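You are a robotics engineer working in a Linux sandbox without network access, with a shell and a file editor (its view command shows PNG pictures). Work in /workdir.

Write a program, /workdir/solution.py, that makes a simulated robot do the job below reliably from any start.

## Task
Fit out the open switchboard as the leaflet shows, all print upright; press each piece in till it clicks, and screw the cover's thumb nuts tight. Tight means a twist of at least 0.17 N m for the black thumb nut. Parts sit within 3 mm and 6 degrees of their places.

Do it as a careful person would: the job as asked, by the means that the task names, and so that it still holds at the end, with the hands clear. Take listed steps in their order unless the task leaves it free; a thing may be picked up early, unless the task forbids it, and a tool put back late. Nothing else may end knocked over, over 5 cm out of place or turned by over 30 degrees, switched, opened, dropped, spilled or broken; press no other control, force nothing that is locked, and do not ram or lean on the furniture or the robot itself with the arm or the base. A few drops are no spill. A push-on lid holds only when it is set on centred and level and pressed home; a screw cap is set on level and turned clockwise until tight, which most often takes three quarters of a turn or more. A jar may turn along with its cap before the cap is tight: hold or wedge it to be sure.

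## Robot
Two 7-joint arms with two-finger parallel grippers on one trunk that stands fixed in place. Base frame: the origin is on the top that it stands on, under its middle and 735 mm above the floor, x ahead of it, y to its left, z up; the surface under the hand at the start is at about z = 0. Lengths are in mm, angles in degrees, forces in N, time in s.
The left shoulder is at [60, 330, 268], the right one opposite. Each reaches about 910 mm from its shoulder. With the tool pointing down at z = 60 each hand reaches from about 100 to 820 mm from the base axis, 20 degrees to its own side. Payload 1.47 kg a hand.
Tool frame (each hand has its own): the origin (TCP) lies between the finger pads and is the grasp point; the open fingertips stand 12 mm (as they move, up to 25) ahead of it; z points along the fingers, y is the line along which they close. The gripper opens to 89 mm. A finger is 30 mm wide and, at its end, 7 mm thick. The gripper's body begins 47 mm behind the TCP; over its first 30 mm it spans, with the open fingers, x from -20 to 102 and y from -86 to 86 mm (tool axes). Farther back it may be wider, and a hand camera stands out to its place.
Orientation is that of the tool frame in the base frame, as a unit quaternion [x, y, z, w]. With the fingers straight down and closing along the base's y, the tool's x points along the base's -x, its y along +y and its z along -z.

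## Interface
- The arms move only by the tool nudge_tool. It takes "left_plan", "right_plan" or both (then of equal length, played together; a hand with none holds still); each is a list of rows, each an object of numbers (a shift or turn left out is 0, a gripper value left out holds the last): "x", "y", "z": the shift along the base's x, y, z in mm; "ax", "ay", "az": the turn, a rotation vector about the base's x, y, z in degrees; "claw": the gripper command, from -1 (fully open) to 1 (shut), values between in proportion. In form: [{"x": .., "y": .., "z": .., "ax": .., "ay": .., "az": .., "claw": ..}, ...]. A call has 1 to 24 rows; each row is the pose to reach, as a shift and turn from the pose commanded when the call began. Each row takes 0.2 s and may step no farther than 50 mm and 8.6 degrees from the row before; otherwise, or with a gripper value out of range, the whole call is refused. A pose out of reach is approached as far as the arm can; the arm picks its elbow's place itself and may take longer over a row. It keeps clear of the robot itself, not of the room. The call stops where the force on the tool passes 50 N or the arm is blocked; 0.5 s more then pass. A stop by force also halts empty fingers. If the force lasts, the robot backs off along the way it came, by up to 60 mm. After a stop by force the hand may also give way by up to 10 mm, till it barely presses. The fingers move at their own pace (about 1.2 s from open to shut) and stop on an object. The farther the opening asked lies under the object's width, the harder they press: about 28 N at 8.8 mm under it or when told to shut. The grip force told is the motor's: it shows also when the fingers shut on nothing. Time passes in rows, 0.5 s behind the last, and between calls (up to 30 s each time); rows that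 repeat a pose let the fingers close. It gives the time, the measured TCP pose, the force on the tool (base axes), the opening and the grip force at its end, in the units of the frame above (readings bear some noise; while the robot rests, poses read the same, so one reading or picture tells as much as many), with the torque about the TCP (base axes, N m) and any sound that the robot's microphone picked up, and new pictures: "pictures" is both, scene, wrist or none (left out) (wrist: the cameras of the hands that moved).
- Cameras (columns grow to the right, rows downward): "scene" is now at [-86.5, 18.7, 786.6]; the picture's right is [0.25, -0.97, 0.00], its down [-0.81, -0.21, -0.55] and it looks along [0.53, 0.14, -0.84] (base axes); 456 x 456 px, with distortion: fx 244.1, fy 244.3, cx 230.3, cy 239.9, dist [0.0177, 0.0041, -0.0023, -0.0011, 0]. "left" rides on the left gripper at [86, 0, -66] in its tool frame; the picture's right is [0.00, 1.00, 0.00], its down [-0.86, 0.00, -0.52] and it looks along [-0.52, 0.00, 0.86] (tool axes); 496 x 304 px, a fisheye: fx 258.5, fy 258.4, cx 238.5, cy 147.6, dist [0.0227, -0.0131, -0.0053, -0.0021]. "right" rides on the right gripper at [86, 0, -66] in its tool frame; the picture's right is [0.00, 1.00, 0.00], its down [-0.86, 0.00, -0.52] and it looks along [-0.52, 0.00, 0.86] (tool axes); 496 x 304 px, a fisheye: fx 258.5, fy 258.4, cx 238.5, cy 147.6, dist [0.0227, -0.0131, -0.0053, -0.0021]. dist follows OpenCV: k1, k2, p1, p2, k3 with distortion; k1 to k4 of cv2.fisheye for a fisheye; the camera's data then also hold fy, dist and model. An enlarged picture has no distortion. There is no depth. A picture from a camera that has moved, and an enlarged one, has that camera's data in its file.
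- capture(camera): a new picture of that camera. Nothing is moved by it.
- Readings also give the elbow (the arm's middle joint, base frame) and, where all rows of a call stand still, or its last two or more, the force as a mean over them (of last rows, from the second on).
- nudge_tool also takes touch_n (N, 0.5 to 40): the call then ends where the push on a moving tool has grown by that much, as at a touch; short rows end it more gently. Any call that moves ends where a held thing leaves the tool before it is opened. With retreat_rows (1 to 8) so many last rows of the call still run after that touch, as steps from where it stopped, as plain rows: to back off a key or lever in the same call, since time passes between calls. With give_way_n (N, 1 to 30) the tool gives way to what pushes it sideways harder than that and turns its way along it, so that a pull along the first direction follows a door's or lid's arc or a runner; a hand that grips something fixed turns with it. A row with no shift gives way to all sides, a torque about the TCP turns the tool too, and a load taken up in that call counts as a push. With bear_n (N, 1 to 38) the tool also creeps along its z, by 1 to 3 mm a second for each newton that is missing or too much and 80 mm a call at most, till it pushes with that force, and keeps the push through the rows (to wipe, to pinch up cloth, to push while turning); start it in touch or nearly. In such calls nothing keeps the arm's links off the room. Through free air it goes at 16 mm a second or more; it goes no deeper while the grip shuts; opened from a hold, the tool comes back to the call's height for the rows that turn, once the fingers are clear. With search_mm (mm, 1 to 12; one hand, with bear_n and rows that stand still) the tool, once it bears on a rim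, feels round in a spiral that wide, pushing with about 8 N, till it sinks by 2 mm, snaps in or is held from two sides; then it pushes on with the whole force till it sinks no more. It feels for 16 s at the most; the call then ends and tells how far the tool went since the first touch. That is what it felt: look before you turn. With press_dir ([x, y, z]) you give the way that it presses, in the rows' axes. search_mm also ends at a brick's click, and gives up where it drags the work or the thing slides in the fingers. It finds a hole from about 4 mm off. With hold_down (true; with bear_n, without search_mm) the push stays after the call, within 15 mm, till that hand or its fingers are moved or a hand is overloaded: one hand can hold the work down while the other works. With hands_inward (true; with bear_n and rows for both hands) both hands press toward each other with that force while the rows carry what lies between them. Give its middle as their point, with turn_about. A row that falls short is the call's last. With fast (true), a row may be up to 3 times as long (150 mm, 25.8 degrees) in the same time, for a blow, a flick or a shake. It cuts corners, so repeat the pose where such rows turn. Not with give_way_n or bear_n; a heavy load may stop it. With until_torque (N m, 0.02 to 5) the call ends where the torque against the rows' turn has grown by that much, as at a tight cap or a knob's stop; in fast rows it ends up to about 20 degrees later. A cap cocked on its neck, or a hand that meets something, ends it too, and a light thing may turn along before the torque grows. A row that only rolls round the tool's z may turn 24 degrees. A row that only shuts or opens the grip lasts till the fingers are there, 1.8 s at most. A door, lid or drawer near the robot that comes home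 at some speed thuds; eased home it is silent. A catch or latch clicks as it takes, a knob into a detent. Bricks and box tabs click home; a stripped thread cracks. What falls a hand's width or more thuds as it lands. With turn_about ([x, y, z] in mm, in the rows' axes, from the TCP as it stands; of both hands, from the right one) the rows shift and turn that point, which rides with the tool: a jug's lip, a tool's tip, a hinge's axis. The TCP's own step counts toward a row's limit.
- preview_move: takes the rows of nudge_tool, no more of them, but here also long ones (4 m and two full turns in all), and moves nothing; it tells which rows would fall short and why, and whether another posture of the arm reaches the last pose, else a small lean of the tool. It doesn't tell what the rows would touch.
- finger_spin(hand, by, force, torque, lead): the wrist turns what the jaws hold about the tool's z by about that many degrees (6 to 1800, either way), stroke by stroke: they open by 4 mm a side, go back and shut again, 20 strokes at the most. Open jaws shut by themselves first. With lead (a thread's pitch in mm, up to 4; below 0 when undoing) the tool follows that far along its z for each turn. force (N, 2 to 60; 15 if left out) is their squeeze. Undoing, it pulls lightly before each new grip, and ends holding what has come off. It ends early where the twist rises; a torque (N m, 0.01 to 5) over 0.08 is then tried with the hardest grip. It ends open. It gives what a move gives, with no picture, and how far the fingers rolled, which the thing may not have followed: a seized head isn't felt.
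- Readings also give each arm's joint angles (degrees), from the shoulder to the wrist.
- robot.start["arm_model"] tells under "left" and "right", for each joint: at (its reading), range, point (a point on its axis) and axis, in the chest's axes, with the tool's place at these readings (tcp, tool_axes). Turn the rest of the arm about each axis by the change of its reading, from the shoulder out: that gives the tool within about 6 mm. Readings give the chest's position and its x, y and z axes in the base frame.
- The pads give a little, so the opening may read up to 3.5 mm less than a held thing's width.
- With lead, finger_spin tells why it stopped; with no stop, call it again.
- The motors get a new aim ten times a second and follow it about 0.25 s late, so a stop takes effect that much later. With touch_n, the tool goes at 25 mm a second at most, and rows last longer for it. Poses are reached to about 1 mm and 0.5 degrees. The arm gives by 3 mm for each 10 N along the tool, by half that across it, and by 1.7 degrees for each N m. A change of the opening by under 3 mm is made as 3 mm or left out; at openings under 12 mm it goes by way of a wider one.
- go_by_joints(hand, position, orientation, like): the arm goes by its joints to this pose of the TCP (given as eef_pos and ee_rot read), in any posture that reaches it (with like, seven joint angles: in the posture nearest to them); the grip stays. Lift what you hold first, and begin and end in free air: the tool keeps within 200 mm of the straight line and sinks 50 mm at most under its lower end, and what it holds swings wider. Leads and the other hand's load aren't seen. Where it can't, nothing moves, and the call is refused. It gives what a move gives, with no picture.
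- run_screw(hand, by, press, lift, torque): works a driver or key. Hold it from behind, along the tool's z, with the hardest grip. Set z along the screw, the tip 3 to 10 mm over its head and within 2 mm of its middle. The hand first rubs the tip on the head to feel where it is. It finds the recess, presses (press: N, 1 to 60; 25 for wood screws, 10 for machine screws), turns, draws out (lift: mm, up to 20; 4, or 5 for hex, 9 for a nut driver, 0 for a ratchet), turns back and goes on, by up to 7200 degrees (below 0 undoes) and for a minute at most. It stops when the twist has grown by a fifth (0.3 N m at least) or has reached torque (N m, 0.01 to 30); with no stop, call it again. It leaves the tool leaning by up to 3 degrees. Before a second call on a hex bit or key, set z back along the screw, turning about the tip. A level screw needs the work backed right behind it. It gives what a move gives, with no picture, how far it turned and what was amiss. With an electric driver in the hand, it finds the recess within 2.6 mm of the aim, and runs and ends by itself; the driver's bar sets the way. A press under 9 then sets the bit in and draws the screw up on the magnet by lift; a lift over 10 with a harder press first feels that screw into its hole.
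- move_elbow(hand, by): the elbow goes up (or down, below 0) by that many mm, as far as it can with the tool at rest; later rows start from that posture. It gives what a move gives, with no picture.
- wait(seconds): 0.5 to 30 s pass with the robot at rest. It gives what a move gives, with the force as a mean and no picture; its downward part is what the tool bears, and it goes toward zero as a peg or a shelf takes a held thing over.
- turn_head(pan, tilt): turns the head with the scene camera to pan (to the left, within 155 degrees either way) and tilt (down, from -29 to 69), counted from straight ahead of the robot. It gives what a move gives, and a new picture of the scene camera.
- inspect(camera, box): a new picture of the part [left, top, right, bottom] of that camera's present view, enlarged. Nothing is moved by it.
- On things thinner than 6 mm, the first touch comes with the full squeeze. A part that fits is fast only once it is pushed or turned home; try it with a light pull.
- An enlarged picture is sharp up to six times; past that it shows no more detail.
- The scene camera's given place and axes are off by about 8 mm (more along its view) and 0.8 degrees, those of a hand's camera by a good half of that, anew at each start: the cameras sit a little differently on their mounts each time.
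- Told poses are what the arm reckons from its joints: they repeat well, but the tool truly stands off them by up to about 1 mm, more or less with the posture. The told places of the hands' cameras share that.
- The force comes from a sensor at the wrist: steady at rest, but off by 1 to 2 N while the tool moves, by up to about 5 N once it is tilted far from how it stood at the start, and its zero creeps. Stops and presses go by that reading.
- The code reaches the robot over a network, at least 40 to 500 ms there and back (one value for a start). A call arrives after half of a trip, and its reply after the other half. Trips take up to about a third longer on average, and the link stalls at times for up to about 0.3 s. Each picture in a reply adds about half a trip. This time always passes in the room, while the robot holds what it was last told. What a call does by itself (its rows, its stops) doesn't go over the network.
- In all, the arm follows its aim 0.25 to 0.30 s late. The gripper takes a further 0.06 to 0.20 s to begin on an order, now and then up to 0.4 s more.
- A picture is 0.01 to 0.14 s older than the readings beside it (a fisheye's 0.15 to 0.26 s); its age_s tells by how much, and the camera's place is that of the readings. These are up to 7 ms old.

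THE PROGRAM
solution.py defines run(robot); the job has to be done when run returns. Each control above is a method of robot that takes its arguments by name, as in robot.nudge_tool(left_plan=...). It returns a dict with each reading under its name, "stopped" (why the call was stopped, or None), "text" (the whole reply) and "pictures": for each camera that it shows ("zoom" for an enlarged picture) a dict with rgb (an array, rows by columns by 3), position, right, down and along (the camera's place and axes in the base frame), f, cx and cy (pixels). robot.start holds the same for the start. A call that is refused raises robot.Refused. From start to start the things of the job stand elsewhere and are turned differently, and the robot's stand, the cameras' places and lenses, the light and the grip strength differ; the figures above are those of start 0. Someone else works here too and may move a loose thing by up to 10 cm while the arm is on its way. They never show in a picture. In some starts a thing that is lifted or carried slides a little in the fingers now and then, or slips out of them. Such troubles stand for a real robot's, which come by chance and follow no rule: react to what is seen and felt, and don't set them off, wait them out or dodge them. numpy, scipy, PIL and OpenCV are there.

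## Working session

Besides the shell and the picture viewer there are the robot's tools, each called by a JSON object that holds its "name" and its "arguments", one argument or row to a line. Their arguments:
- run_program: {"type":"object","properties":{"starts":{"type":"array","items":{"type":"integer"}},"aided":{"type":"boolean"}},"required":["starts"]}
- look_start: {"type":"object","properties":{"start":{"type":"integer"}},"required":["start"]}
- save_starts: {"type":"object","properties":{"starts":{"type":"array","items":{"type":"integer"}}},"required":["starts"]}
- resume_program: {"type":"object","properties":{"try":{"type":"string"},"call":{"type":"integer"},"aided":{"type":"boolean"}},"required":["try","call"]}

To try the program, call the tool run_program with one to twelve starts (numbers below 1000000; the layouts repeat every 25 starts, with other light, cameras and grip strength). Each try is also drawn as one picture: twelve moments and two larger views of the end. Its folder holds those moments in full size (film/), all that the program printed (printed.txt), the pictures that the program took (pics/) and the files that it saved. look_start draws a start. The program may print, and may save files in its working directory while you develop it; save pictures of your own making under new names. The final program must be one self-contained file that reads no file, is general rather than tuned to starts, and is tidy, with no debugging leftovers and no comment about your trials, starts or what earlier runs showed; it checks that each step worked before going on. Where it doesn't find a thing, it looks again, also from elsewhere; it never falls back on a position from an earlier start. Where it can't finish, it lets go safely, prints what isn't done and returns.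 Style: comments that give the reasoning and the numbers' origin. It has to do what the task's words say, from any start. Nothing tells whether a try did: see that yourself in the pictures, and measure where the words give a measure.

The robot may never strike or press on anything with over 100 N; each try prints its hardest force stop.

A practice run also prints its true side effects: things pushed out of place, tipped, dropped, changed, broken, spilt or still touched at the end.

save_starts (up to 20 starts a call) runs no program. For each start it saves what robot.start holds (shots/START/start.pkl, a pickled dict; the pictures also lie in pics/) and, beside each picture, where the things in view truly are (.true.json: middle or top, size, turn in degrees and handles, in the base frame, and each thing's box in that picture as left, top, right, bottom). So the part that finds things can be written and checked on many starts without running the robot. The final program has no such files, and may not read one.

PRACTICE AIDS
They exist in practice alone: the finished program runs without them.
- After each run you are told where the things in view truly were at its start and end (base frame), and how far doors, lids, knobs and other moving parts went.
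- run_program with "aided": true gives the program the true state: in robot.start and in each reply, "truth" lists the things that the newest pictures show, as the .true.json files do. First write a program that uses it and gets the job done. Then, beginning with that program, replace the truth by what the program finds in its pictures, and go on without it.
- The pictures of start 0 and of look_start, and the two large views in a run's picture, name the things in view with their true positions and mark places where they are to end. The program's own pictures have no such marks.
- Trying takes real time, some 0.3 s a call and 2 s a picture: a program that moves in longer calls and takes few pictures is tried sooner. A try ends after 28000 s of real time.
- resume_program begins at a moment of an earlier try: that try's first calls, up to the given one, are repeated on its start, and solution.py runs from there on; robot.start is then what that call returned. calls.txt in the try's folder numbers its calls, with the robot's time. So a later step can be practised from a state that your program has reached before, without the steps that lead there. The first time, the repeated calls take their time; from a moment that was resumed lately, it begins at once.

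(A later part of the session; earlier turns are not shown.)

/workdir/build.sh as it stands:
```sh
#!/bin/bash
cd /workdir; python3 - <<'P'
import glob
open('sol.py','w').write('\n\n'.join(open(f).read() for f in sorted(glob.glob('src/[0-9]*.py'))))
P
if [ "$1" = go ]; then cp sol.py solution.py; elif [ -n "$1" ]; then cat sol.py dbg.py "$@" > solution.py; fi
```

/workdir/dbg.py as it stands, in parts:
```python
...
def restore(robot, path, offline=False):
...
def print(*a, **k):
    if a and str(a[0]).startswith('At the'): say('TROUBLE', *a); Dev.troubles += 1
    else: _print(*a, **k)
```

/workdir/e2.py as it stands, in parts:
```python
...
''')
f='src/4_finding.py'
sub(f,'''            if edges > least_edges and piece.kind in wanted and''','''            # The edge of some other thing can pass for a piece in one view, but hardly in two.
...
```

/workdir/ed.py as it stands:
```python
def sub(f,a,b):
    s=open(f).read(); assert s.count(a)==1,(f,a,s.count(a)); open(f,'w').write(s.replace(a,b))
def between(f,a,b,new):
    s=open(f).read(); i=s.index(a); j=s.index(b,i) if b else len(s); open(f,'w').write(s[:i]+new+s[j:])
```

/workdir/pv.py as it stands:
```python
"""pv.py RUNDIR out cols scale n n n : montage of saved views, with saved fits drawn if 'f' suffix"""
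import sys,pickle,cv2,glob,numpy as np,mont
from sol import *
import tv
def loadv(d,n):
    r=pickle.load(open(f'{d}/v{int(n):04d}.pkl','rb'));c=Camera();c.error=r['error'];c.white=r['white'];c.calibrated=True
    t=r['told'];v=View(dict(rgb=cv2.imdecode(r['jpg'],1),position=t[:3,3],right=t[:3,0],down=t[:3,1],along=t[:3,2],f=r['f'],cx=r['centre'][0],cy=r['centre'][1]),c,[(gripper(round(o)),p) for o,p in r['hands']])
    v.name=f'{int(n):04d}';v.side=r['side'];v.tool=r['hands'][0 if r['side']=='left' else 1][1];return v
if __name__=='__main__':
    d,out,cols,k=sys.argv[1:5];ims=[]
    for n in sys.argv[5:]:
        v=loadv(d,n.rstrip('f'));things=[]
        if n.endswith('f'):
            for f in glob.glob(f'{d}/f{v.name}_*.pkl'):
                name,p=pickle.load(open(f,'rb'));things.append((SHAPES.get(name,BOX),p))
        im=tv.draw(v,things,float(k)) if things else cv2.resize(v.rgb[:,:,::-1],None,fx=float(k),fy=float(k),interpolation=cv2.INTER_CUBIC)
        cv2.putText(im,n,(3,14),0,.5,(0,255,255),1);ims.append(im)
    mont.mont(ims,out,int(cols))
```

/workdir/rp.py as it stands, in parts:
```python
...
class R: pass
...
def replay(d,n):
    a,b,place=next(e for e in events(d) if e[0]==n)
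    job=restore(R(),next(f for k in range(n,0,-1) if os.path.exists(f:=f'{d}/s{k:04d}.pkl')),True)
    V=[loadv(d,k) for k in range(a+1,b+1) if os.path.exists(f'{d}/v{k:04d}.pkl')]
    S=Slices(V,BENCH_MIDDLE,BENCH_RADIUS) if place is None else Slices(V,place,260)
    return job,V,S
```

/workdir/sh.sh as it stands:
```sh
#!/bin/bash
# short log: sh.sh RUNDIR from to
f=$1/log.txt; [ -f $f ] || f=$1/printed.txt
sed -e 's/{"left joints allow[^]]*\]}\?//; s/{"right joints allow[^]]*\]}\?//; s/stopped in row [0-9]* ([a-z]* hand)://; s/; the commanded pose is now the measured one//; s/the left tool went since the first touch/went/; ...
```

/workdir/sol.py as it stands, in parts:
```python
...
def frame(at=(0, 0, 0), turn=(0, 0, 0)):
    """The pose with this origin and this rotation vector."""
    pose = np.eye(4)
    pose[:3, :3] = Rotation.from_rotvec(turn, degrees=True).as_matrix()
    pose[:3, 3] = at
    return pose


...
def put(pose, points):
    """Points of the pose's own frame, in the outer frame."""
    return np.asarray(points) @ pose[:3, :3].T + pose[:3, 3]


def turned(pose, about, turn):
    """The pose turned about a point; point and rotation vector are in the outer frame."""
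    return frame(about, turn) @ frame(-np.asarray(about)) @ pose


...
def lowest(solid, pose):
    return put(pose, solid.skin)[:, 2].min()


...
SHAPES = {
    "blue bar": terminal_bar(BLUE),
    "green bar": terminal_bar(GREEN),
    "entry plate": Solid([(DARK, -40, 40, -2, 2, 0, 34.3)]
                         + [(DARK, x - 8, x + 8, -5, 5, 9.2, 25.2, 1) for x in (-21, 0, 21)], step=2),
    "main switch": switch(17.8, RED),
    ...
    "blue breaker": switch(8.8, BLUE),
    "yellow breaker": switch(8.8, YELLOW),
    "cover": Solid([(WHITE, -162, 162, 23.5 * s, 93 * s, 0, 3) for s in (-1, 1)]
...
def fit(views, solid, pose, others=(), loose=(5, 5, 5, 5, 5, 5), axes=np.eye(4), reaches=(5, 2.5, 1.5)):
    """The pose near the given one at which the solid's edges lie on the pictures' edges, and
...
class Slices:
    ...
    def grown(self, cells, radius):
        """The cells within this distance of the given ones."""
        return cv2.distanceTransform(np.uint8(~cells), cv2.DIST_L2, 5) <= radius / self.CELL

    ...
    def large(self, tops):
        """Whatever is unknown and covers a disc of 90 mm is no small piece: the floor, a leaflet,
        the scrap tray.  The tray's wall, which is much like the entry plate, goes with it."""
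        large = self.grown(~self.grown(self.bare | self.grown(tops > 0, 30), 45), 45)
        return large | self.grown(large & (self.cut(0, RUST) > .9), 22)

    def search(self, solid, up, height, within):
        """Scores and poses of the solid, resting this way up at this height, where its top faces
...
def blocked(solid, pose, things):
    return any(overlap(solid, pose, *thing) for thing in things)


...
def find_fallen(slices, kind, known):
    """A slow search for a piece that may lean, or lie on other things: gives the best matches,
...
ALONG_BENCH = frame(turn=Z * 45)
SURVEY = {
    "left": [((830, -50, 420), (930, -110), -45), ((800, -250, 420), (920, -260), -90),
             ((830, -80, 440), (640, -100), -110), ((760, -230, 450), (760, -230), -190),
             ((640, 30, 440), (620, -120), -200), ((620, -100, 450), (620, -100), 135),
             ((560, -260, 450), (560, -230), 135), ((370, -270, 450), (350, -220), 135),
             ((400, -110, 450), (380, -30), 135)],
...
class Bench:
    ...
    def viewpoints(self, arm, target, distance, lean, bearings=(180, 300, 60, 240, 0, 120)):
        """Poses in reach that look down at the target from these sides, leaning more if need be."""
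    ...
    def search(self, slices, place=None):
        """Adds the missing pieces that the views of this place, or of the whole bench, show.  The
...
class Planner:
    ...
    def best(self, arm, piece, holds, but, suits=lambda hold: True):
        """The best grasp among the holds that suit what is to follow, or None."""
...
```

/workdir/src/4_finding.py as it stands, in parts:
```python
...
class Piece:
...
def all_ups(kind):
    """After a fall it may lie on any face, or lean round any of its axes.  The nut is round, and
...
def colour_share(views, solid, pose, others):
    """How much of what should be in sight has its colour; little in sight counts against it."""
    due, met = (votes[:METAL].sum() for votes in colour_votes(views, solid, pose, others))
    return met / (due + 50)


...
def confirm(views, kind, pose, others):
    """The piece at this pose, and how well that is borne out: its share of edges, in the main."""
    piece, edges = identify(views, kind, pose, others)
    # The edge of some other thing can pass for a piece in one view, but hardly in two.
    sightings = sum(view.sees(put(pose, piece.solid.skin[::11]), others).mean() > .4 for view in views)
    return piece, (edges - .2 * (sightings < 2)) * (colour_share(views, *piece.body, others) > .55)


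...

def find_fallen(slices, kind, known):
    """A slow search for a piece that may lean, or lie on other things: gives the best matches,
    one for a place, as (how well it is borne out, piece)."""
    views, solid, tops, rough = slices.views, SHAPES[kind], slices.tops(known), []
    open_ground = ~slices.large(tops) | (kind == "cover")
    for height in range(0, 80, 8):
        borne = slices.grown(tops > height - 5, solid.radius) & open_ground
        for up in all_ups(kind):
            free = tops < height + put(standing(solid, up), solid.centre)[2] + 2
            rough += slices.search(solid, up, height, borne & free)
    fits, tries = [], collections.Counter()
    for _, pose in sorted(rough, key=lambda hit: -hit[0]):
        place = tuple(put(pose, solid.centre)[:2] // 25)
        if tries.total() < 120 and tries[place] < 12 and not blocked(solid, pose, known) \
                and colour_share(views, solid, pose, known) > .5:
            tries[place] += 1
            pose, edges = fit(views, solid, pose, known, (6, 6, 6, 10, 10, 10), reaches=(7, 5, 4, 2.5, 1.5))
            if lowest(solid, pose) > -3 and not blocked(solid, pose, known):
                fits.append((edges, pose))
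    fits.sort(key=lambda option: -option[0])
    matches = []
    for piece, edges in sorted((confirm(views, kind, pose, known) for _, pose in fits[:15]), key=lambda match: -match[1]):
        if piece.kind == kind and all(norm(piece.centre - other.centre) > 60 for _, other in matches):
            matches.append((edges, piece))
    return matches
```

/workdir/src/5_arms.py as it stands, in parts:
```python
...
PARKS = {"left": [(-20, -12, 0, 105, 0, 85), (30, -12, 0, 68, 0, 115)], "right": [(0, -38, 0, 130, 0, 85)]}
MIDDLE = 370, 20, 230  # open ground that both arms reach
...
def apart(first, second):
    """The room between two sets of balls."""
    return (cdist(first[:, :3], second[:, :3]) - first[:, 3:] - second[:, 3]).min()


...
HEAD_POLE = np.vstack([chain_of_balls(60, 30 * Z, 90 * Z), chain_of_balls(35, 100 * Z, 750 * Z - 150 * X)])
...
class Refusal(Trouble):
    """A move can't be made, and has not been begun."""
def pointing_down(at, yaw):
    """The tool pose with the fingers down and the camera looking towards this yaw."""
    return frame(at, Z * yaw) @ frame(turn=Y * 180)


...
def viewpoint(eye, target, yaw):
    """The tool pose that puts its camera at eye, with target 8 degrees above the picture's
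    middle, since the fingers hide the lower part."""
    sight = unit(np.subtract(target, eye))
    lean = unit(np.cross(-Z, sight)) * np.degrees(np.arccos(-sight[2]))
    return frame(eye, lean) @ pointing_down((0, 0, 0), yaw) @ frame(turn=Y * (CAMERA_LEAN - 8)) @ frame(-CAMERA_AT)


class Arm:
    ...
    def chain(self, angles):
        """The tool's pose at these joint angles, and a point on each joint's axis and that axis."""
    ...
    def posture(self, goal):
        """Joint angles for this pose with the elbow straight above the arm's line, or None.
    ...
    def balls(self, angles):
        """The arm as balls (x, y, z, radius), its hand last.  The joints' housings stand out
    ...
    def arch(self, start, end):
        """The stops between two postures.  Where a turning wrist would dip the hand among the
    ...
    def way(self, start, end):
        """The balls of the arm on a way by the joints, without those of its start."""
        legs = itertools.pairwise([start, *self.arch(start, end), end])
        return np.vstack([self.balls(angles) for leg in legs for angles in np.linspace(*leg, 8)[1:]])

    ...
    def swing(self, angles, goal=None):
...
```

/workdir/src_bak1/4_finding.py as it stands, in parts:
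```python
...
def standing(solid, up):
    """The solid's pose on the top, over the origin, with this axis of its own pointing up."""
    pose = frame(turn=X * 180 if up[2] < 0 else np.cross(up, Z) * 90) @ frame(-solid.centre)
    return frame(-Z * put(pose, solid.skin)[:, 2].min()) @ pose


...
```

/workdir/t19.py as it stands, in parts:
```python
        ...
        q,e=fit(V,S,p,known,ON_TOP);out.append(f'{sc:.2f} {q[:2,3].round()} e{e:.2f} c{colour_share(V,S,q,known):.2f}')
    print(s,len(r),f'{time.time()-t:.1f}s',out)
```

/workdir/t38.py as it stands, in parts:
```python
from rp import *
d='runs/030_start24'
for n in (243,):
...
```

```bash
cd /workdir && python3 - <<'P'
from ed import *
f='src/5_arms.py'
between(f,'''    def travel(self, goal, meeting=False):''','''    def swing(''','''    def stops(self, wrist):
        """Postures to pass by or wait in.  A load stays low, over the open middle of the bench."""
        middle = self.posture(pointing_down(MIDDLE, 180))[:6]
        return [np.r_[stop, wrist] for stop in [middle] + PARKS[self.side] * (not self.piece)]

    def plan(self, angles, meeting):
        """The moves (arm, posture) that bring this arm to the angles.  The robot doesn't keep the
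        hands apart by itself.  So plans grow best first, by the room that they leave: a move of
        the other arm has to gain 8 mm of it, and a detour of this one 25."""
        other = self.other
        stops = {self: [self.angles, *self.stops((self.angles[6] + angles[6]) / 2), angles],
                 other: [other.angles] + other.stops(other.angles[6]) * (not meeting)}
        least = min(-35 if meeting else 0, apart(self.balls(self.angles), other.balls(other.angles)) - 3)
        plans, seen = [(50, 0, {self: 0, other: 0}, [])], []
        while plans:
            plans.sort(key=lambda plan: plan[0] - plan[1])
            room, cost, at, moves = plans.pop()
            if stops[self][at[self]] is angles:
                return moves
            if at in seen:
                continue
            seen.append(at)
            for arm in (self, other):
                still = np.vstack([HEAD_POLE, arm.other.balls(stops[arm.other][at[arm.other]])])
                for k, stop in enumerate(stops[arm][1:], 1):
                    if (there := {**at, arm: k}) not in seen and (
                            left := apart(arm.way(stops[arm][at[arm]], stop), still)) > least:
                        price = 0 if stop is angles else 25 if arm is self else 8
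                        plans.append((min(room, left), cost + price, there, moves + [(arm, stop)]))
        raise Refusal(f"the {self.side} arm has no clear way")

    def travel(self, goal, meeting=False):
        """A long way, by the joints; to a meeting, the other arm stays and may be passed closely."""
        angles = self.posture(goal)
        if angles is None:
            raise Refusal(f"the {self.side} hand can't reach {goal[:3, 3].round()}")
        for arm, stop in self.plan(angles, meeting):
            for higher in arm.arch(arm.angles, stop):
                arm.swing(higher)
            arm.swing(stop, goal if stop is angles else None)

''')
P
./build.sh; cat > t39.py <<'P'
from rp import *
import importlib.util
d='runs/030_start24'
job=restore(R(),f'{d}/s0243.pkl',True); l,r=job.rig.arms
def show(arm,goal,meeting=False):
    t=time.time()
    try: m=arm.plan(arm.posture(goal),meeting); return [(a.side[0],a.chain(q)[0][:3,3].round().tolist()) for a,q in m],f'{time.time()-t:.2f}s'
    except Refusal as e: return str(e),f'{time.time()-t:.2f}s'
for arm in (l,r):
    for eye,target,yaw in SURVEY[arm.side]:
        print(arm.side,show(arm,viewpoint(put(ALONG_BENCH,eye),put(ALONG_BENCH,(*target,0)),yaw)))
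    for p in job.bench.viewpoints(arm,np.array([182,193,20.]),380,20): print(' around',show(arm,p))
P
python3 t39.py; python3 pv.py runs/030_start16 v/a.png 3 1 496 498 500 502 504 561 2>&1 | tail -3
```

```text
left ([('r', [370.0, 20.0, 230.0]), ('l', [683.0, 520.0, 336.0])], '0.11s')
left ([('r', [370.0, 20.0, 230.0]), ('l', [763.0, 353.0, 320.0])], '0.04s')
left ([('r', [370.0, 20.0, 230.0]), ('l', [604.0, 454.0, 373.0])], '0.04s')
left ([('r', [370.0, 20.0, 230.0]), ('l', [647.0, 384.0, 356.0])], '0.04s')
left ([('r', [370.0, 20.0, 230.0]), ('l', [401.0, 466.0, 336.0])], '0.04s')
left ([('r', [370.0, 20.0, 230.0]), ('l', [471.0, 405.0, 356.0])], '0.04s')
left ([('l', [538.0, 254.0, 359.0])], '0.02s')
left ([('l', [405.0, 113.0, 362.0])], '0.02s')
left ([('r', [370.0, 20.0, 230.0]), ('l', [309.0, 251.0, 367.0])], '0.04s')
 around ([('r', [370.0, 20.0, 230.0]), ('l', [109.0, 147.0, 298.0])], '0.04s')
 around ([('r', [370.0, 20.0, 230.0]), ('l', [206.0, 152.0, 307.0])], '0.04s')
 around ([('r', [370.0, 20.0, 230.0]), ('l', [258.0, 233.0, 298.0])], '0.04s')
 around ([('r', [370.0, 20.0, 230.0]), ('r', [355.0, -330.0, 354.0]), ('l', [186.0, 107.0, 298.0])], '0.06s')
 around ([('r', [370.0, 20.0, 230.0]), ('l', [255.0, 239.0, 298.0])], '0.04s')
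 around ([('r', [370.0, 20.0, 230.0]), ('r', [355.0, -330.0, 354.0]), ('l', [253.0, 69.0, 273.0])], '0.06s')
 around ([('r', [370.0, 20.0, 230.0]), ('l', [253.0, 317.0, 273.0])], '0.04s')
 around ([('r', [370.0, 20.0, 230.0]), ('r', [355.0, -330.0, 354.0]), ('l', [111.0, 69.0, 273.0])], '0.06s')
 around ([('r', [370.0, 20.0, 230.0]), ('r', [355.0, -330.0, 354.0]), ('l', [325.0, 193.0, 273.0])], '0.06s')
right ([('r', [370.0, 20.0, 230.0]), ('r', [378.0, -64.0, 343.0])], '0.05s')
right ([('r', [370.0, 20.0, 230.0]), ('r', [268.0, 67.0, 343.0])], '0.05s')
right ([('l', [455.0, 474.0, 381.0]), ('r', [444.0, 212.0, 346.0])], '0.06s')
right ([('r', [544.0, 161.0, 335.0])], '0.04s')
 around ([('r', [206.0, 152.0, 307.0])], '0.02s')
 around ([('l', [455.0, 474.0, 381.0]), ('r', [258.0, 233.0, 298.0])], '0.06s')
 around ([('r', [158.0, 152.0, 307.0])], '0.04s')
 around ([('r', [230.0, 193.0, 307.0])], '0.02s')
 around ([('r', [253.0, 69.0, 273.0])], '0.04s')
 around ([('r', [111.0, 69.0, 273.0])], '0.04s')
 around ([('l', [455.0, 474.0, 381.0]), ('r', [325.0, 193.0, 273.0])], '0.06s')
```

View /workdir/v/a.png

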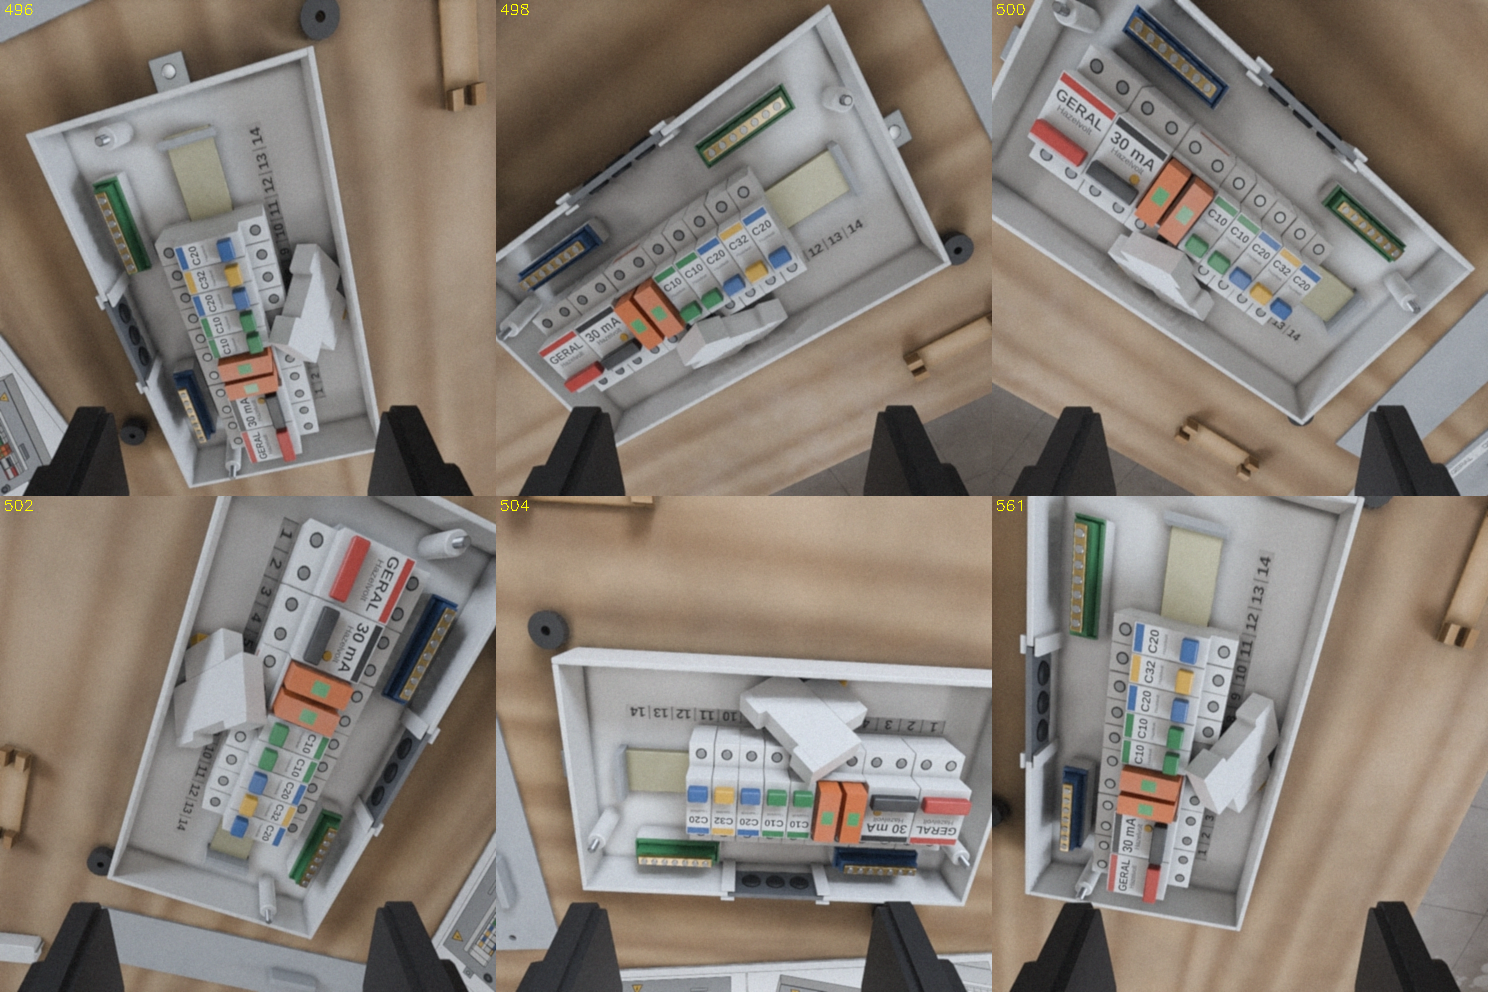

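```bash
cd /workdir && cat t34.py; cat > t40.py <<'P'
from rp import *
job,V,S=replay('runs/030_start16',494); b=job.bench; kind='yellow breaker'; solid=SHAPES[kind]; known=b.known
t=time.time(); m=find_fallen(S,kind,known); print(time.time()-t,[(round(e,2),p.centre,p.pose[2,:3]*10) for e,p in m])
dice=np.random.default_rng(0)
for e,p in m[:3]:
    pose=p.pose; t=time.time(); hist=[]
    for k in range(24):
        st=frame(dice.normal(0,3,3))@turned(pose,put(pose,solid.centre),dice.normal(0,10,3))
        q,f=fit(V,solid,st,known,(6,6,6,10,10,10),reaches=(7,5,4,2.5,1.5))
        if f>e and lowest(solid,q)>-3 and not blocked(solid,q,known): e,pose=f,q
        hist.append(round(f,2))
    print(f'{time.time()-t:.1f}s',round(e,2),put(pose,solid.centre),pose[2,:3]*10,np.array(hist)*100)
    if norm(put(pose,solid.centre)-(540,313,38))<30: pickle.dump(pose,open('v/p.pkl','wb'))
P
python3 t40.py
```

```text
from rp import *
for d in sys.argv[1:]:
    d,*ns=d.split(':')
    for n,_,place in events(d):
        if ns and str(n) not in ns: continue
        job,V,S=replay(d,n); b=job.bench
        for a in job.rig.arms: a.piece=None
        b.check(V); b.loose+=find(S,b.missing(),b.known,(.65,.55))
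        for kind in b.missing():
            t=time.time(); m=find_fallen(S,kind,b.known)
            print(d[5:],n,'survey' if place is None else 'near',kind,f'{time.time()-t:.0f}s',[f'{e:.2f} {p.centre.round()} {p.pose[2,:3]*10} {p.lead:.2f}' for e,p in m[:3]],flush=True)
            if m and m[0][0]>.55 and place is not None: b.loose.append(m[0][1])
45.54189085960388 [(np.float64(0.5), array([353. , 492.4,  34. ]), array([ 5.7, -0.7, -8.2])), (np.float64(0.31), array([538.6, 310.1,  40.8]), array([ 6.5,  6.9, -3.2])), (np.float64(0.27), array([401.7, 257.8,  40.5]), array([ 6. , -1.2, -7.9])), (np.float64(0.0), array([433.6, 575.4,  33.4]), array([-7.3,  6.7, -1.5]))]
0.6s 0.54 [349.6 493.8  33.8] [ 6.1 -0.3 -7.9] [54. 35. 31. 29. 50. 37. 24. 30. 35. 32. 33. 50. 39. 32. 34. 48. 41. 35. 40. 21. 35. 32. 20. 41.]
1.0s 0.73 [540.6 314.7  36. ] [ 5.9  6.3 -5. ] [73. 73. 26. 72. 73. 73. 73. 32. 45. 33. 28. 73. 19. 27. 27. 20. 29. 27. 73. 32. 33. 24. 73. 33.]
0.8s 0.32 [404.8 263.5  34.3] [ 3.5 -0.5 -9.3] [25. 26. 19. 31. 27. 25. 24. 25. 27. 24. 32. 22. 26. 31. 26. 26. 24. 28. 23. 20. 21. 29. 27. 26.]
```

```bash
cd /workdir && python3 - <<'P'
from ed import *
f='src/4_finding.py'
between(f,'def find_fallen(',None,'''def spread_out(matches, room):
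    """The best of the (merit, piece) matches that have this much room between their middles."""
    kept = []
    for merit, piece in sorted(matches, key=lambda match: -match[0]):
        if merit > 0 and all(norm(piece.centre - other.centre) > room for _, other in kept):
            kept.append((merit, piece))
    return kept


def find_fallen(slices, kind, known):
    """A slow search for a piece that may lean, or lie on other things: gives the best matches,
    one for a place, as (how well it is borne out, piece)."""
    views, solid, tops, rough = slices.views, SHAPES[kind], slices.tops(known), []
    open_ground = ~slices.large(tops) | (kind == "cover")
    for height in range(0, 80, 8):
        borne = slices.grown(tops > height - 5, solid.radius) & open_ground
        for up in all_ups(kind):
            free = tops < height + put(standing(solid, up), solid.centre)[2] + 2
            rough += slices.search(solid, up, height, borne & free)

    def refit(pose):
        pose, edges = fit(views, solid, pose, known, (6, 6, 6, 10, 10, 10), reaches=(7, 5, 4, 2.5, 1.5))
        return edges * (lowest(solid, pose) > -3 and not blocked(solid, pose, known)), Piece(kind, pose)

    fits, tries, dice = [], collections.Counter(), np.random.default_rng(0)
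    for _, pose in sorted(rough, key=lambda hit: -hit[0]):
        place = tuple(put(pose, solid.centre)[:2] // 25)
        if len(fits) < 120 and tries[place] < 12 and not blocked(solid, pose, known) \\
                and colour_share(views, solid, pose, known) > .5:
            tries[place] += 1
            fits.append(refit(pose))
    # The rough poses lean round one axis only, so more fits are begun from all round the best.
    for count in (8, 4):
        fits += [refit(frame(dice.normal(0, 3, 3)) @ turned(piece.pose, piece.centre, dice.normal(0, 10, 3)))
                 for _, piece in spread_out(fits, 20)[:count] for _ in range(14)]
    matches = (confirm(views, kind, piece.pose, known) for _, piece in spread_out(fits, 2)[:15])
    return spread_out([(edges, piece) for piece, edges in matches if piece.kind == kind], 60)
''')
P
./build.sh; grep -l FALLEN runs/02[678]*/log.txt runs/030*/log.txt | while read f; do d=$(dirname $f); python3 - <<P
import re
L=open('$f').read().split('\n'); last=None; out=[]
for l in L:
    m=re.match(r'\[(\d+)\] (LOOKAROUND|SURVEY|FALLEN)',l)
    if m:
        if m[2]!='FALLEN': last=(m[1],m[2][0])
        elif last not in out: out.append(last)
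print('$d',out)
P
done
```

```text
runs/026_start36 [('77', 'L')]
runs/028_start14 [('405', 'L'), ('441', 'L'), ('451', 'S'), ('485', 'L'), ('491', 'S'), ('526', 'L'), ('532', 'S'), ('560', 'L'), ('564', 'S')]
runs/028_start15 [('225', 'L'), ('293', 'L'), ('303', 'L'), ('313', 'L'), ('324', 'L'), ('334', 'L'), ('344', 'L'), ('425', 'L'), ('539', 'S'), ('566', 'L'), ('574', 'S'), ('602', 'L'), ('608', 'S'), ('636', 'L'), ('642', 'S')]
runs/028_start16 [('570', 'L')]
runs/028_start17 [('139', 'L'), ('465', 'L'), ('633', 'L'), ('734', 'L'), ('747', 'L'), ('757', 'S'), ('787', 'L'), ('797', 'S'), ('833', 'L'), ('844', 'S'), ('871', 'L'), ('878', 'S')]
runs/030_start16 [('294', 'L'), ('447', 'L'), ('494', 'L'), ('504', 'S'), ('531', 'S'), ('559', 'L'), ('570', 'L'), ('578', 'L'), ('586', 'S'), ('613', 'S')]
runs/030_start17 [('144', 'L'), ('325', 'L'), ('593', 'L'), ('603', 'L')]
runs/030_start19 [('438', 'L'), ('448', 'L'), ('526', 'L'), ('597', 'L'), ('679', 'L')]
```

```bash
cd /workdir && (timeout 570 python3 t34.py runs/030_start16:294:447:494:504:559:570 runs/030_start17:144:325:593 > o1.txt 2>&1 & timeout 570 python3 t34.py runs/030_start19:438:526:597:679 runs/028_start14:441:485:526 runs/028_start17:139:465:633:734 runs/028_start16:570 > o2.txt 2>&1; wait; cat o1.txt o2.txt)
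```

```text
030_start16 294 near cartridge 40s ['0.75 [473. 242.  29.] [ 3.4 -0.   9.4] 0.21', '0.46 [270. 125.  31.] [-6.9 -7.1 -1.3] 0.00']
030_start16 447 near blue breaker 42s ['0.73 [540. 142.  34.] [-0.   2.9 -9.6] 0.01', '0.45 [731. 217.  38.] [-3.3 -0.2 -9.4] 0.00', '0.44 [407. 386.  45.] [6.3 7.8 0.5] 0.02']
030_start16 494 near yellow breaker 45s ['0.73 [541. 315.  36.] [ 5.9  6.3 -5. ] 0.09', '0.54 [346. 491.  32.] [ 6.1  0.1 -7.9] 0.00', '0.43 [432. 580.  37.] [-6.1  7.6 -2.2] 0.01']
030_start16 504 survey yellow breaker 78s ['0.72 [540. 315.  36.] [ 5.9  6.3 -5. ] 0.20', '0.48 [729. 633.  41.] [-4.1  0.5 -9.1] 0.00', '0.24 [ 35. 133.  48.] [-1.6  1.6 -9.7] 0.00']
030_start16 559 near yellow breaker 48s ['0.71 [541. 315.  36.] [ 5.9  6.3 -5. ] 0.11', '0.38 [581. 508.  54.] [-6.4  7.7  0. ] 0.01']
030_start16 570 near yellow breaker 17s ['0.34 [837. 526.  42.] [ 5.   8.5 -1.4] 0.00']
030_start17 144 near entry plate 70s ['0.74 [469. 373.  15.] [-2.  -9.8 -0.4] 1.00', '0.55 [636. 592.  36.] [-6.7 -7.4 -0. ] 1.00']
030_start17 325 near cartridge 39s ['0.81 [366. 108.  15.] [ 9.1  0.  -4.2] 0.04']
030_start17 325 near blue breaker 36s ['0.69 [438. 173.  36.] [-5.8  0.   8.2] 1.12', '0.39 [371. 344.  46.] [ 6.4 -0.9 -7.6] 0.00', '0.34 [440. 269.  98.] [-0.1  4.3 -9. ] 0.01']
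030_start17 593 near yellow breaker 41s ['0.78 [467. 110.  35.] [-0.  -7.8 -6.2] 0.34', '0.65 [384. 407.  80.] [7.4 6.6 1.4] 0.01', '0.52 [350. 441.  42.] [-7.  -5.3 -4.9] 0.00']
030_start19 438 near cartridge 48s ['0.86 [520. 116.  18.] [-0. 10.  0.] 0.13', '0.38 [222. 145.  22.] [-9.8 -0.2 -2. ] 0.08']
030_start19 526 near green breaker 48s ['0.35 [489. 289.  64.] [-3.8  0.4 -9.2] 0.00', '0.24 [621. 419.  33.] [-7.   6.5 -2.9] 0.01']
030_start19 597 near green breaker 53s ['0.65 [543. 317.  40.] [-0.  0. 10.] 1.42', '0.37 [342. 415.  45.] [-3.2 -1.  -9.4] 0.00', '0.29 [493. 307.  85.] [-9.7  0.2 -2.3] 0.37']
030_start19 679 near yellow breaker 54s ['0.77 [451. 408.  40.] [ 5.7  0.7 -8.2] 0.00', '0.42 [482. 303.  96.] [-4.2 -0.3 -9.1] 0.00']
028_start14 441 near green breaker 36s ['0.40 [376. 334.  62.] [ 7.1 -0.4 -7.1] 0.00']
028_start14 485 near green breaker 30s ['0.50 [608. 501.  98.] [-2.2  0.8 -9.7] 0.01', '0.24 [572. 557.  57.] [ 4.2  2.8 -8.6] 0.00']
028_start14 526 near green breaker 29s ['0.54 [654. 463. 102.] [ 1.5  9.3 -3.5] 0.01', '0.45 [650. 453.  41.] [ 1.9  1.5 -9.7] 0.00']
028_start17 139 near entry plate 63s ['0.70 [582. 406.  16.] [-1.2  9.7 -1.9] 1.00', '0.53 [641. 566.  45.] [-7.   7.1 -0.4] 1.00', '0.44 [396. 375.  32.] [ 0.3 -1.7  9.8] 1.00']
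028_start17 465 near green breaker 45s ['0.67 [450. 117.  33.] [-0.   2.9 -9.6] 0.01', '0.60 [311. 378.  74.] [-7.   0.4 -7.1] 0.00']
028_start17 633 near yellow breaker 30s ['0.76 [301. 284.  30.] [-7.8 -4.9 -3.9] 0.51', '0.49 [242. 372.  33.] [ 7.1  6.9 -1.4] 0.01', '0.45 [132. 258.  45.] [ 6.7 -7.4 -0.2] 0.01']
028_start17 734 near nut 17s ['0.57 [381. 308.  79.] [-7.8 -1.   6.2] 1.00']
028_start16 570 near nut 18s ['0.63 [156. 128.  13.] [7.8 1.2 6.2] 1.00', '0.49 [179.  26.   9.] [7.6 1.4 6.3] 1.00']
```

```bash
cd /workdir && ./sh.sh runs/030_start19 60 145 190 | grep -v "go_by_\|miss"; ./sh.sh runs/030_start19 212 262 190 | grep -v "go_by_"
```

```text
[60] DROP blue bar [408.1 308. 127.1] in box frame [-113.7 27.5 127.1]
[61] t140 l {'open': 25.0} [405.6 317.1 146.6] [-109. 35.6 146.6] F [0.2, -0.3, 0.1] o 24.8 g 0.0 
[61] TROUBLE At the blue bar: the blue bar has left the fingers.
[62] t142 l [397.6 347.3 210.2] [-93.4 62.6 210.2] F [0.2, -0.2, 0.2] o 24.8 g 0.0 
[62] LOOKAROUND [408. 307.9 127.1]
[75] sure blue bar 0.22
[75] DRAG blue bar [415.8 329.3 9.5] [20.1 19.5 -0. ]
[78] t235 l {'open': 2.0} [417. 326.9 133.6] [-94.1 34.5 133.6] F [0.0, -0.2, -0.1] o 1.6 g 0.1 
[80] t240 l T3 [417.2 327.5 39.5] [-93.5 34.8 39.5] F [-0.2, 0.1, 0.5] o 1.6 g 0.5 TOUCH 
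[81] t243 l {'bear_n': 4} [437.8 347.4 39.3] [-64.9 34.3 39.3] F [-0.5, -1.2, 2.6] o 1.2 g 1.1 
[82] t245 l [437.3 348.4 132.8] [-64.5 35.3 132.8] F [-0.2, -0.1, -0.1] o 2.0 g 0.0 
[82] LOOKAROUND [416.5 327.2 9.5]
[92] check blue bar 0.41 col 0.81 [-0.8 -0.9 0. ] [-0. -0. -1.6]
[92] PICK blue bar left [436.6 346.7 9.5] score 0.53 merit -0.18 w 64.0 o 78.0 z [ 2.6 -2.7 -9.3]
[94] t274 l {'open': 78.0} [407.9 375.9 132.2] [-65.8 75.6 132.2] F [0.2, -0.2, 0.2] o 78.4 g 0.1 
[95] check blue bar 0.51 col 0.75 [ 1.3 -1.4 -0. ] [ 0. -0. -2.3]
[96] t281 l T8 [439.2 345.8 34.2] [-65. 32.2 34.2] F [0.1, -0.1, 3.2] o 78.8 g 0.6 TOUCH 
[97] t284 l {'open': 0.0} [440.4 350.8 40.4] [-60.6 34.8 40.4] F [0.2, -0.1, 0.3] o 0.0 g 22.6 the force on the tool passed its limit at 50 N (the readings are from after the stop) 
[97] TROUBLE At the blue bar: the fingers stopped at 0.0 mm on the blue bar.
[98] t285 l {'open': 9.0} [440.3 350.8 40.8] [-60.7 34.9 40.8] F [0.1, 0.0, 0.7] o 10.0 g 0.1 
[99] t287 l [415.3 379.3 131.6] [-58.2 72.7 131.6] F [0.2, -0.2, 0.1] o 10.0 g 0.2 
[99] LOOKAROUND [438.2 344.9 30.1]
[109] check blue bar 0.41 col 0.69 [-0.8 -6.4 -1.2] [-3.7 -0.3 0.9]
[109] PICK blue bar left [437.9 345.3 9.5] score 0.59 merit -0.18 w 64.0 o 78.0 z [ 2.5 -2.8 -9.3]
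[111] t316 l {'open': 78.0} [411.1 375.7 132.2] [-63.7 73.2 132.2] F [0.3, -0.2, 0.2] o 77.5 g 0.1 
[112] check blue bar 0.48 col 0.55 [ 1.6 -1.6 0. ] [-0. -0. 2.9]
[112] LOOKAROUND [437.9 345.3 9.5]
[124] sure blue bar 0.15
[124] DRAG blue bar [421.3 325.3 9.5] [40.4 38.8 0. ]
[127] t405 l {'open': 2.0} [422.4 323.5 134.1] [-92.6 28.3 134.1] F [-0.2, -0.1, 0.2] o 1.2 g 0.1 
[129] t410 l T3 [423.6 323.5 39.5] [-91.8 27.4 39.5] F [-0.4, -0.1, 1.5] o 0.8 g 0.2 TOUCH 
[130] t415 l {'bear_n': 4} [464.3 362.2 39.5] [-35.7 26. 39.5] F [-1.4, -0.8, 3.9] o 0.8 g 0.1 
[131] t417 l [463.4 362.4 133. ] [-36.1 26.8 133. ] F [-0.2, -0.1, 0.1] o 1.2 g 0.0 
[131] LOOKAROUND [421.7 323.2 9.5]
[141] check blue bar 0.29 col 0.46 [-3.3 -2.3 -0. ] [-0. 0. -0.3]
[144] sure blue bar 0.18
[144] PICK blue bar left [433. 335.5 9.5] score 0.47 merit -0.19 w 64.0 o 71.0 z [-2.6 2.7 -9.3]
[212] t608 l {'bear_n': 1, 'give_way_n': 1} [524.7 474.4 60.5] [86.4 62.6 60.5] F [1.6, 0.3, -1.5] o 10.8 g 28.0 
[213] t610 l {'open': 20.0} [524.7 474.4 61. ] [86.4 62.6 61. ] F [-0.1, -0.2, 0.4] o 19.6 g 0.1 
[214] t611 l [524.7 474.2 133.2] [ 86.3 62.5 133.2] F [-0.2, -0.2, 0.1] o 19.6 g 0.0 
[214] PICK entry plate left [776.5 306.6 5. ] score 0.96 merit 0.06 w 80.0 o 89.0 z [ -0. 0. -10.]
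[216] t621 l {'open': 89.0} [769.1 308.5 134. ] [ 141.9 -227.5 134. ] F [-0.2, -0.2, 0.4] o 88.8 g 0.0 
[217] check entry plate 0.58 col 0.93 [ 0.1 -0.7 -0. ] [0. 0. 0.1]
[218] t628 l T8 [769.7 308. 28.1] [ 142. -228.3 28.1] F [-1.0, -0.7, 2.2] o 88.8 g 0.1 TOUCH 
[218] miss [ 0.9 0. 10.9] [ 0.6 -0.1 -0.1]
[218] TROUBLE At the entry plate: the left hand stopped short: the force on the tool changed by as much as was asked; the commanded pose now lies on the row's line, as far along as the tool 
[219] t629 l [769. 306.6 133.1] [ 140.5 -228.7 133.1] F [-0.3, -0.1, 1.0] o 88.8 g 0.1 
[219] LOOKAROUND [769.7 308. 28.1]
[227] search 0s missing [] cover [711. 623. 11.] [0 0 1] 0.94; nut [821. 389. 8.] [0 0 1] 1.00; cartridge [292. -14. 7.] [-1 0 0] 0.07; cartridge [209. 147. 7.] [1 0 0] 0.03; nut [658. 322. 
[227] PICK entry plate left [777. 306.4 5. ] score -0.04 merit 0.06 w 80.0 o 89.0 z [ -0. 0. -10.]
[229] t650 l {'open': 89.0} [769.6 308.9 133.8] [ 142.6 -227.5 133.8] F [-0.4, -0.2, 0.4] o 88.8 g 0.1 
[231] t657 l T8 [770.6 308.2 28. ] [ 142.8 -228.7 28. ] F [-1.0, -0.7, 2.3] o 89.2 g 0.9 TOUCH 
[231] miss [ 0.7 0.4 10.8] [-0. -0.3 0.2]
[231] TROUBLE At the entry plate: the left hand stopped short: the force on the tool changed by as much as was asked; the commanded pose now lies on the row's line, as far along as the tool 
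[232] t659 l [768.7 307.7 131.9] [ 141.1 -227.8 131.9] F [-0.3, -0.2, 0.5] o 88.8 g 0.1 
[232] LOOKAROUND [770.6 308.2 28. ]
[240] search 0s missing [] cover [711. 623. 11.] [0 0 1] 0.94; nut [821. 389. 8.] [0 0 1] 1.00; cartridge [292. -14. 7.] [-1 0 0] 0.07; cartridge [209. 147. 7.] [1 0 0] 0.03; nut [659. 322. 
[240] PICK entry plate left [777.1 306.6 5. ] score -0.04 merit 0.06 w 80.0 o 89.0 z [ -0. 0. -10.]
[242] t680 l {'open': 89.0} [769.1 309.1 133.4] [ 142.3 -227.1 133.4] F [-0.4, -0.2, 0.5] o 88.8 g 0.0 
[243] check entry plate 0.59 col 0.85 [-0.7 -0.7 -0. ] [ 0. 0. -0.1]
[244] t686 l T8 [770.2 308.3 27.7] [ 142.6 -228.4 27.7] F [-0.8, -0.5, 2.1] o 89.2 g 0.1 TOUCH 
[244] miss [ 1.5 0.3 10.5] [ 0.2 -0. 0.1]
[244] TROUBLE At the entry plate: the left hand stopped short: the force on the tool changed by as much as was asked; the commanded pose now lies on the row's line, as far along as the tool 
[245] t689 l [768.6 307.1 132. ] [ 140.6 -228.1 132. ] F [-0.2, 0.0, 0.4] o 88.8 g 0.1 
[245] LOOKAROUND [770.2 308.3 27.7]
[253] search 0s missing [] cover [711. 623. 11.] [0 0 1] 0.94; nut [821. 389. 8.] [0 0 1] 1.00; cartridge [292. -14. 7.] [-1 0 0] 0.07; cartridge [209. 147. 7.] [1 0 0] 0.03; nut [659. 322. 
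[253] PICK entry plate left [777.1 306.5 5. ] score -0.76 merit -0.76 w 34.3 o 48.3 z [ -0. 0. -10.]
[255] t713 l {'open': 48.3} [770.8 283.4 133.9] [ 125.4 -246.4 133.9] F [-0.2, 0.0, 0.4] o 48.8 g 0.0 
[257] t719 l T8 [771.3 282. 26.8] [ 124.7 -247.8 26.8] F [-0.2, -0.1, 0.4] o 48.8 g 0.0 
[257] miss [ 0.4 -0.1 0.2] [-0.1 -0.1 0. ]
[258] t721 l {'open': 0.0} [771.2 282. 26.6] [ 124.7 -247.7 26.6] F [-0.4, -0.2, 0.6] o 34.8 g 27.8 
[259] t723 l [770.6 281.6 127.3] [ 124. -247.6 127.3] F [-0.4, 0.0, 0.2] o 34.8 g 27.4 
[259] PUTDOWN
[260] sight entry plate 0.70 col 0.93 tool on piece [ 1.5 -0.3 -2.4] [ 0.8 1.6 -0.2]
[262] t732 l T4 [552.9 156. 27.5] [-118.8 -182.4 27.5] F [0.0, 0.0, 0.9] o 34.4 g 28.4 TOUCH 
[262] miss [0. 0. 1.3] [-0.1 -0.3 -0.1]
```

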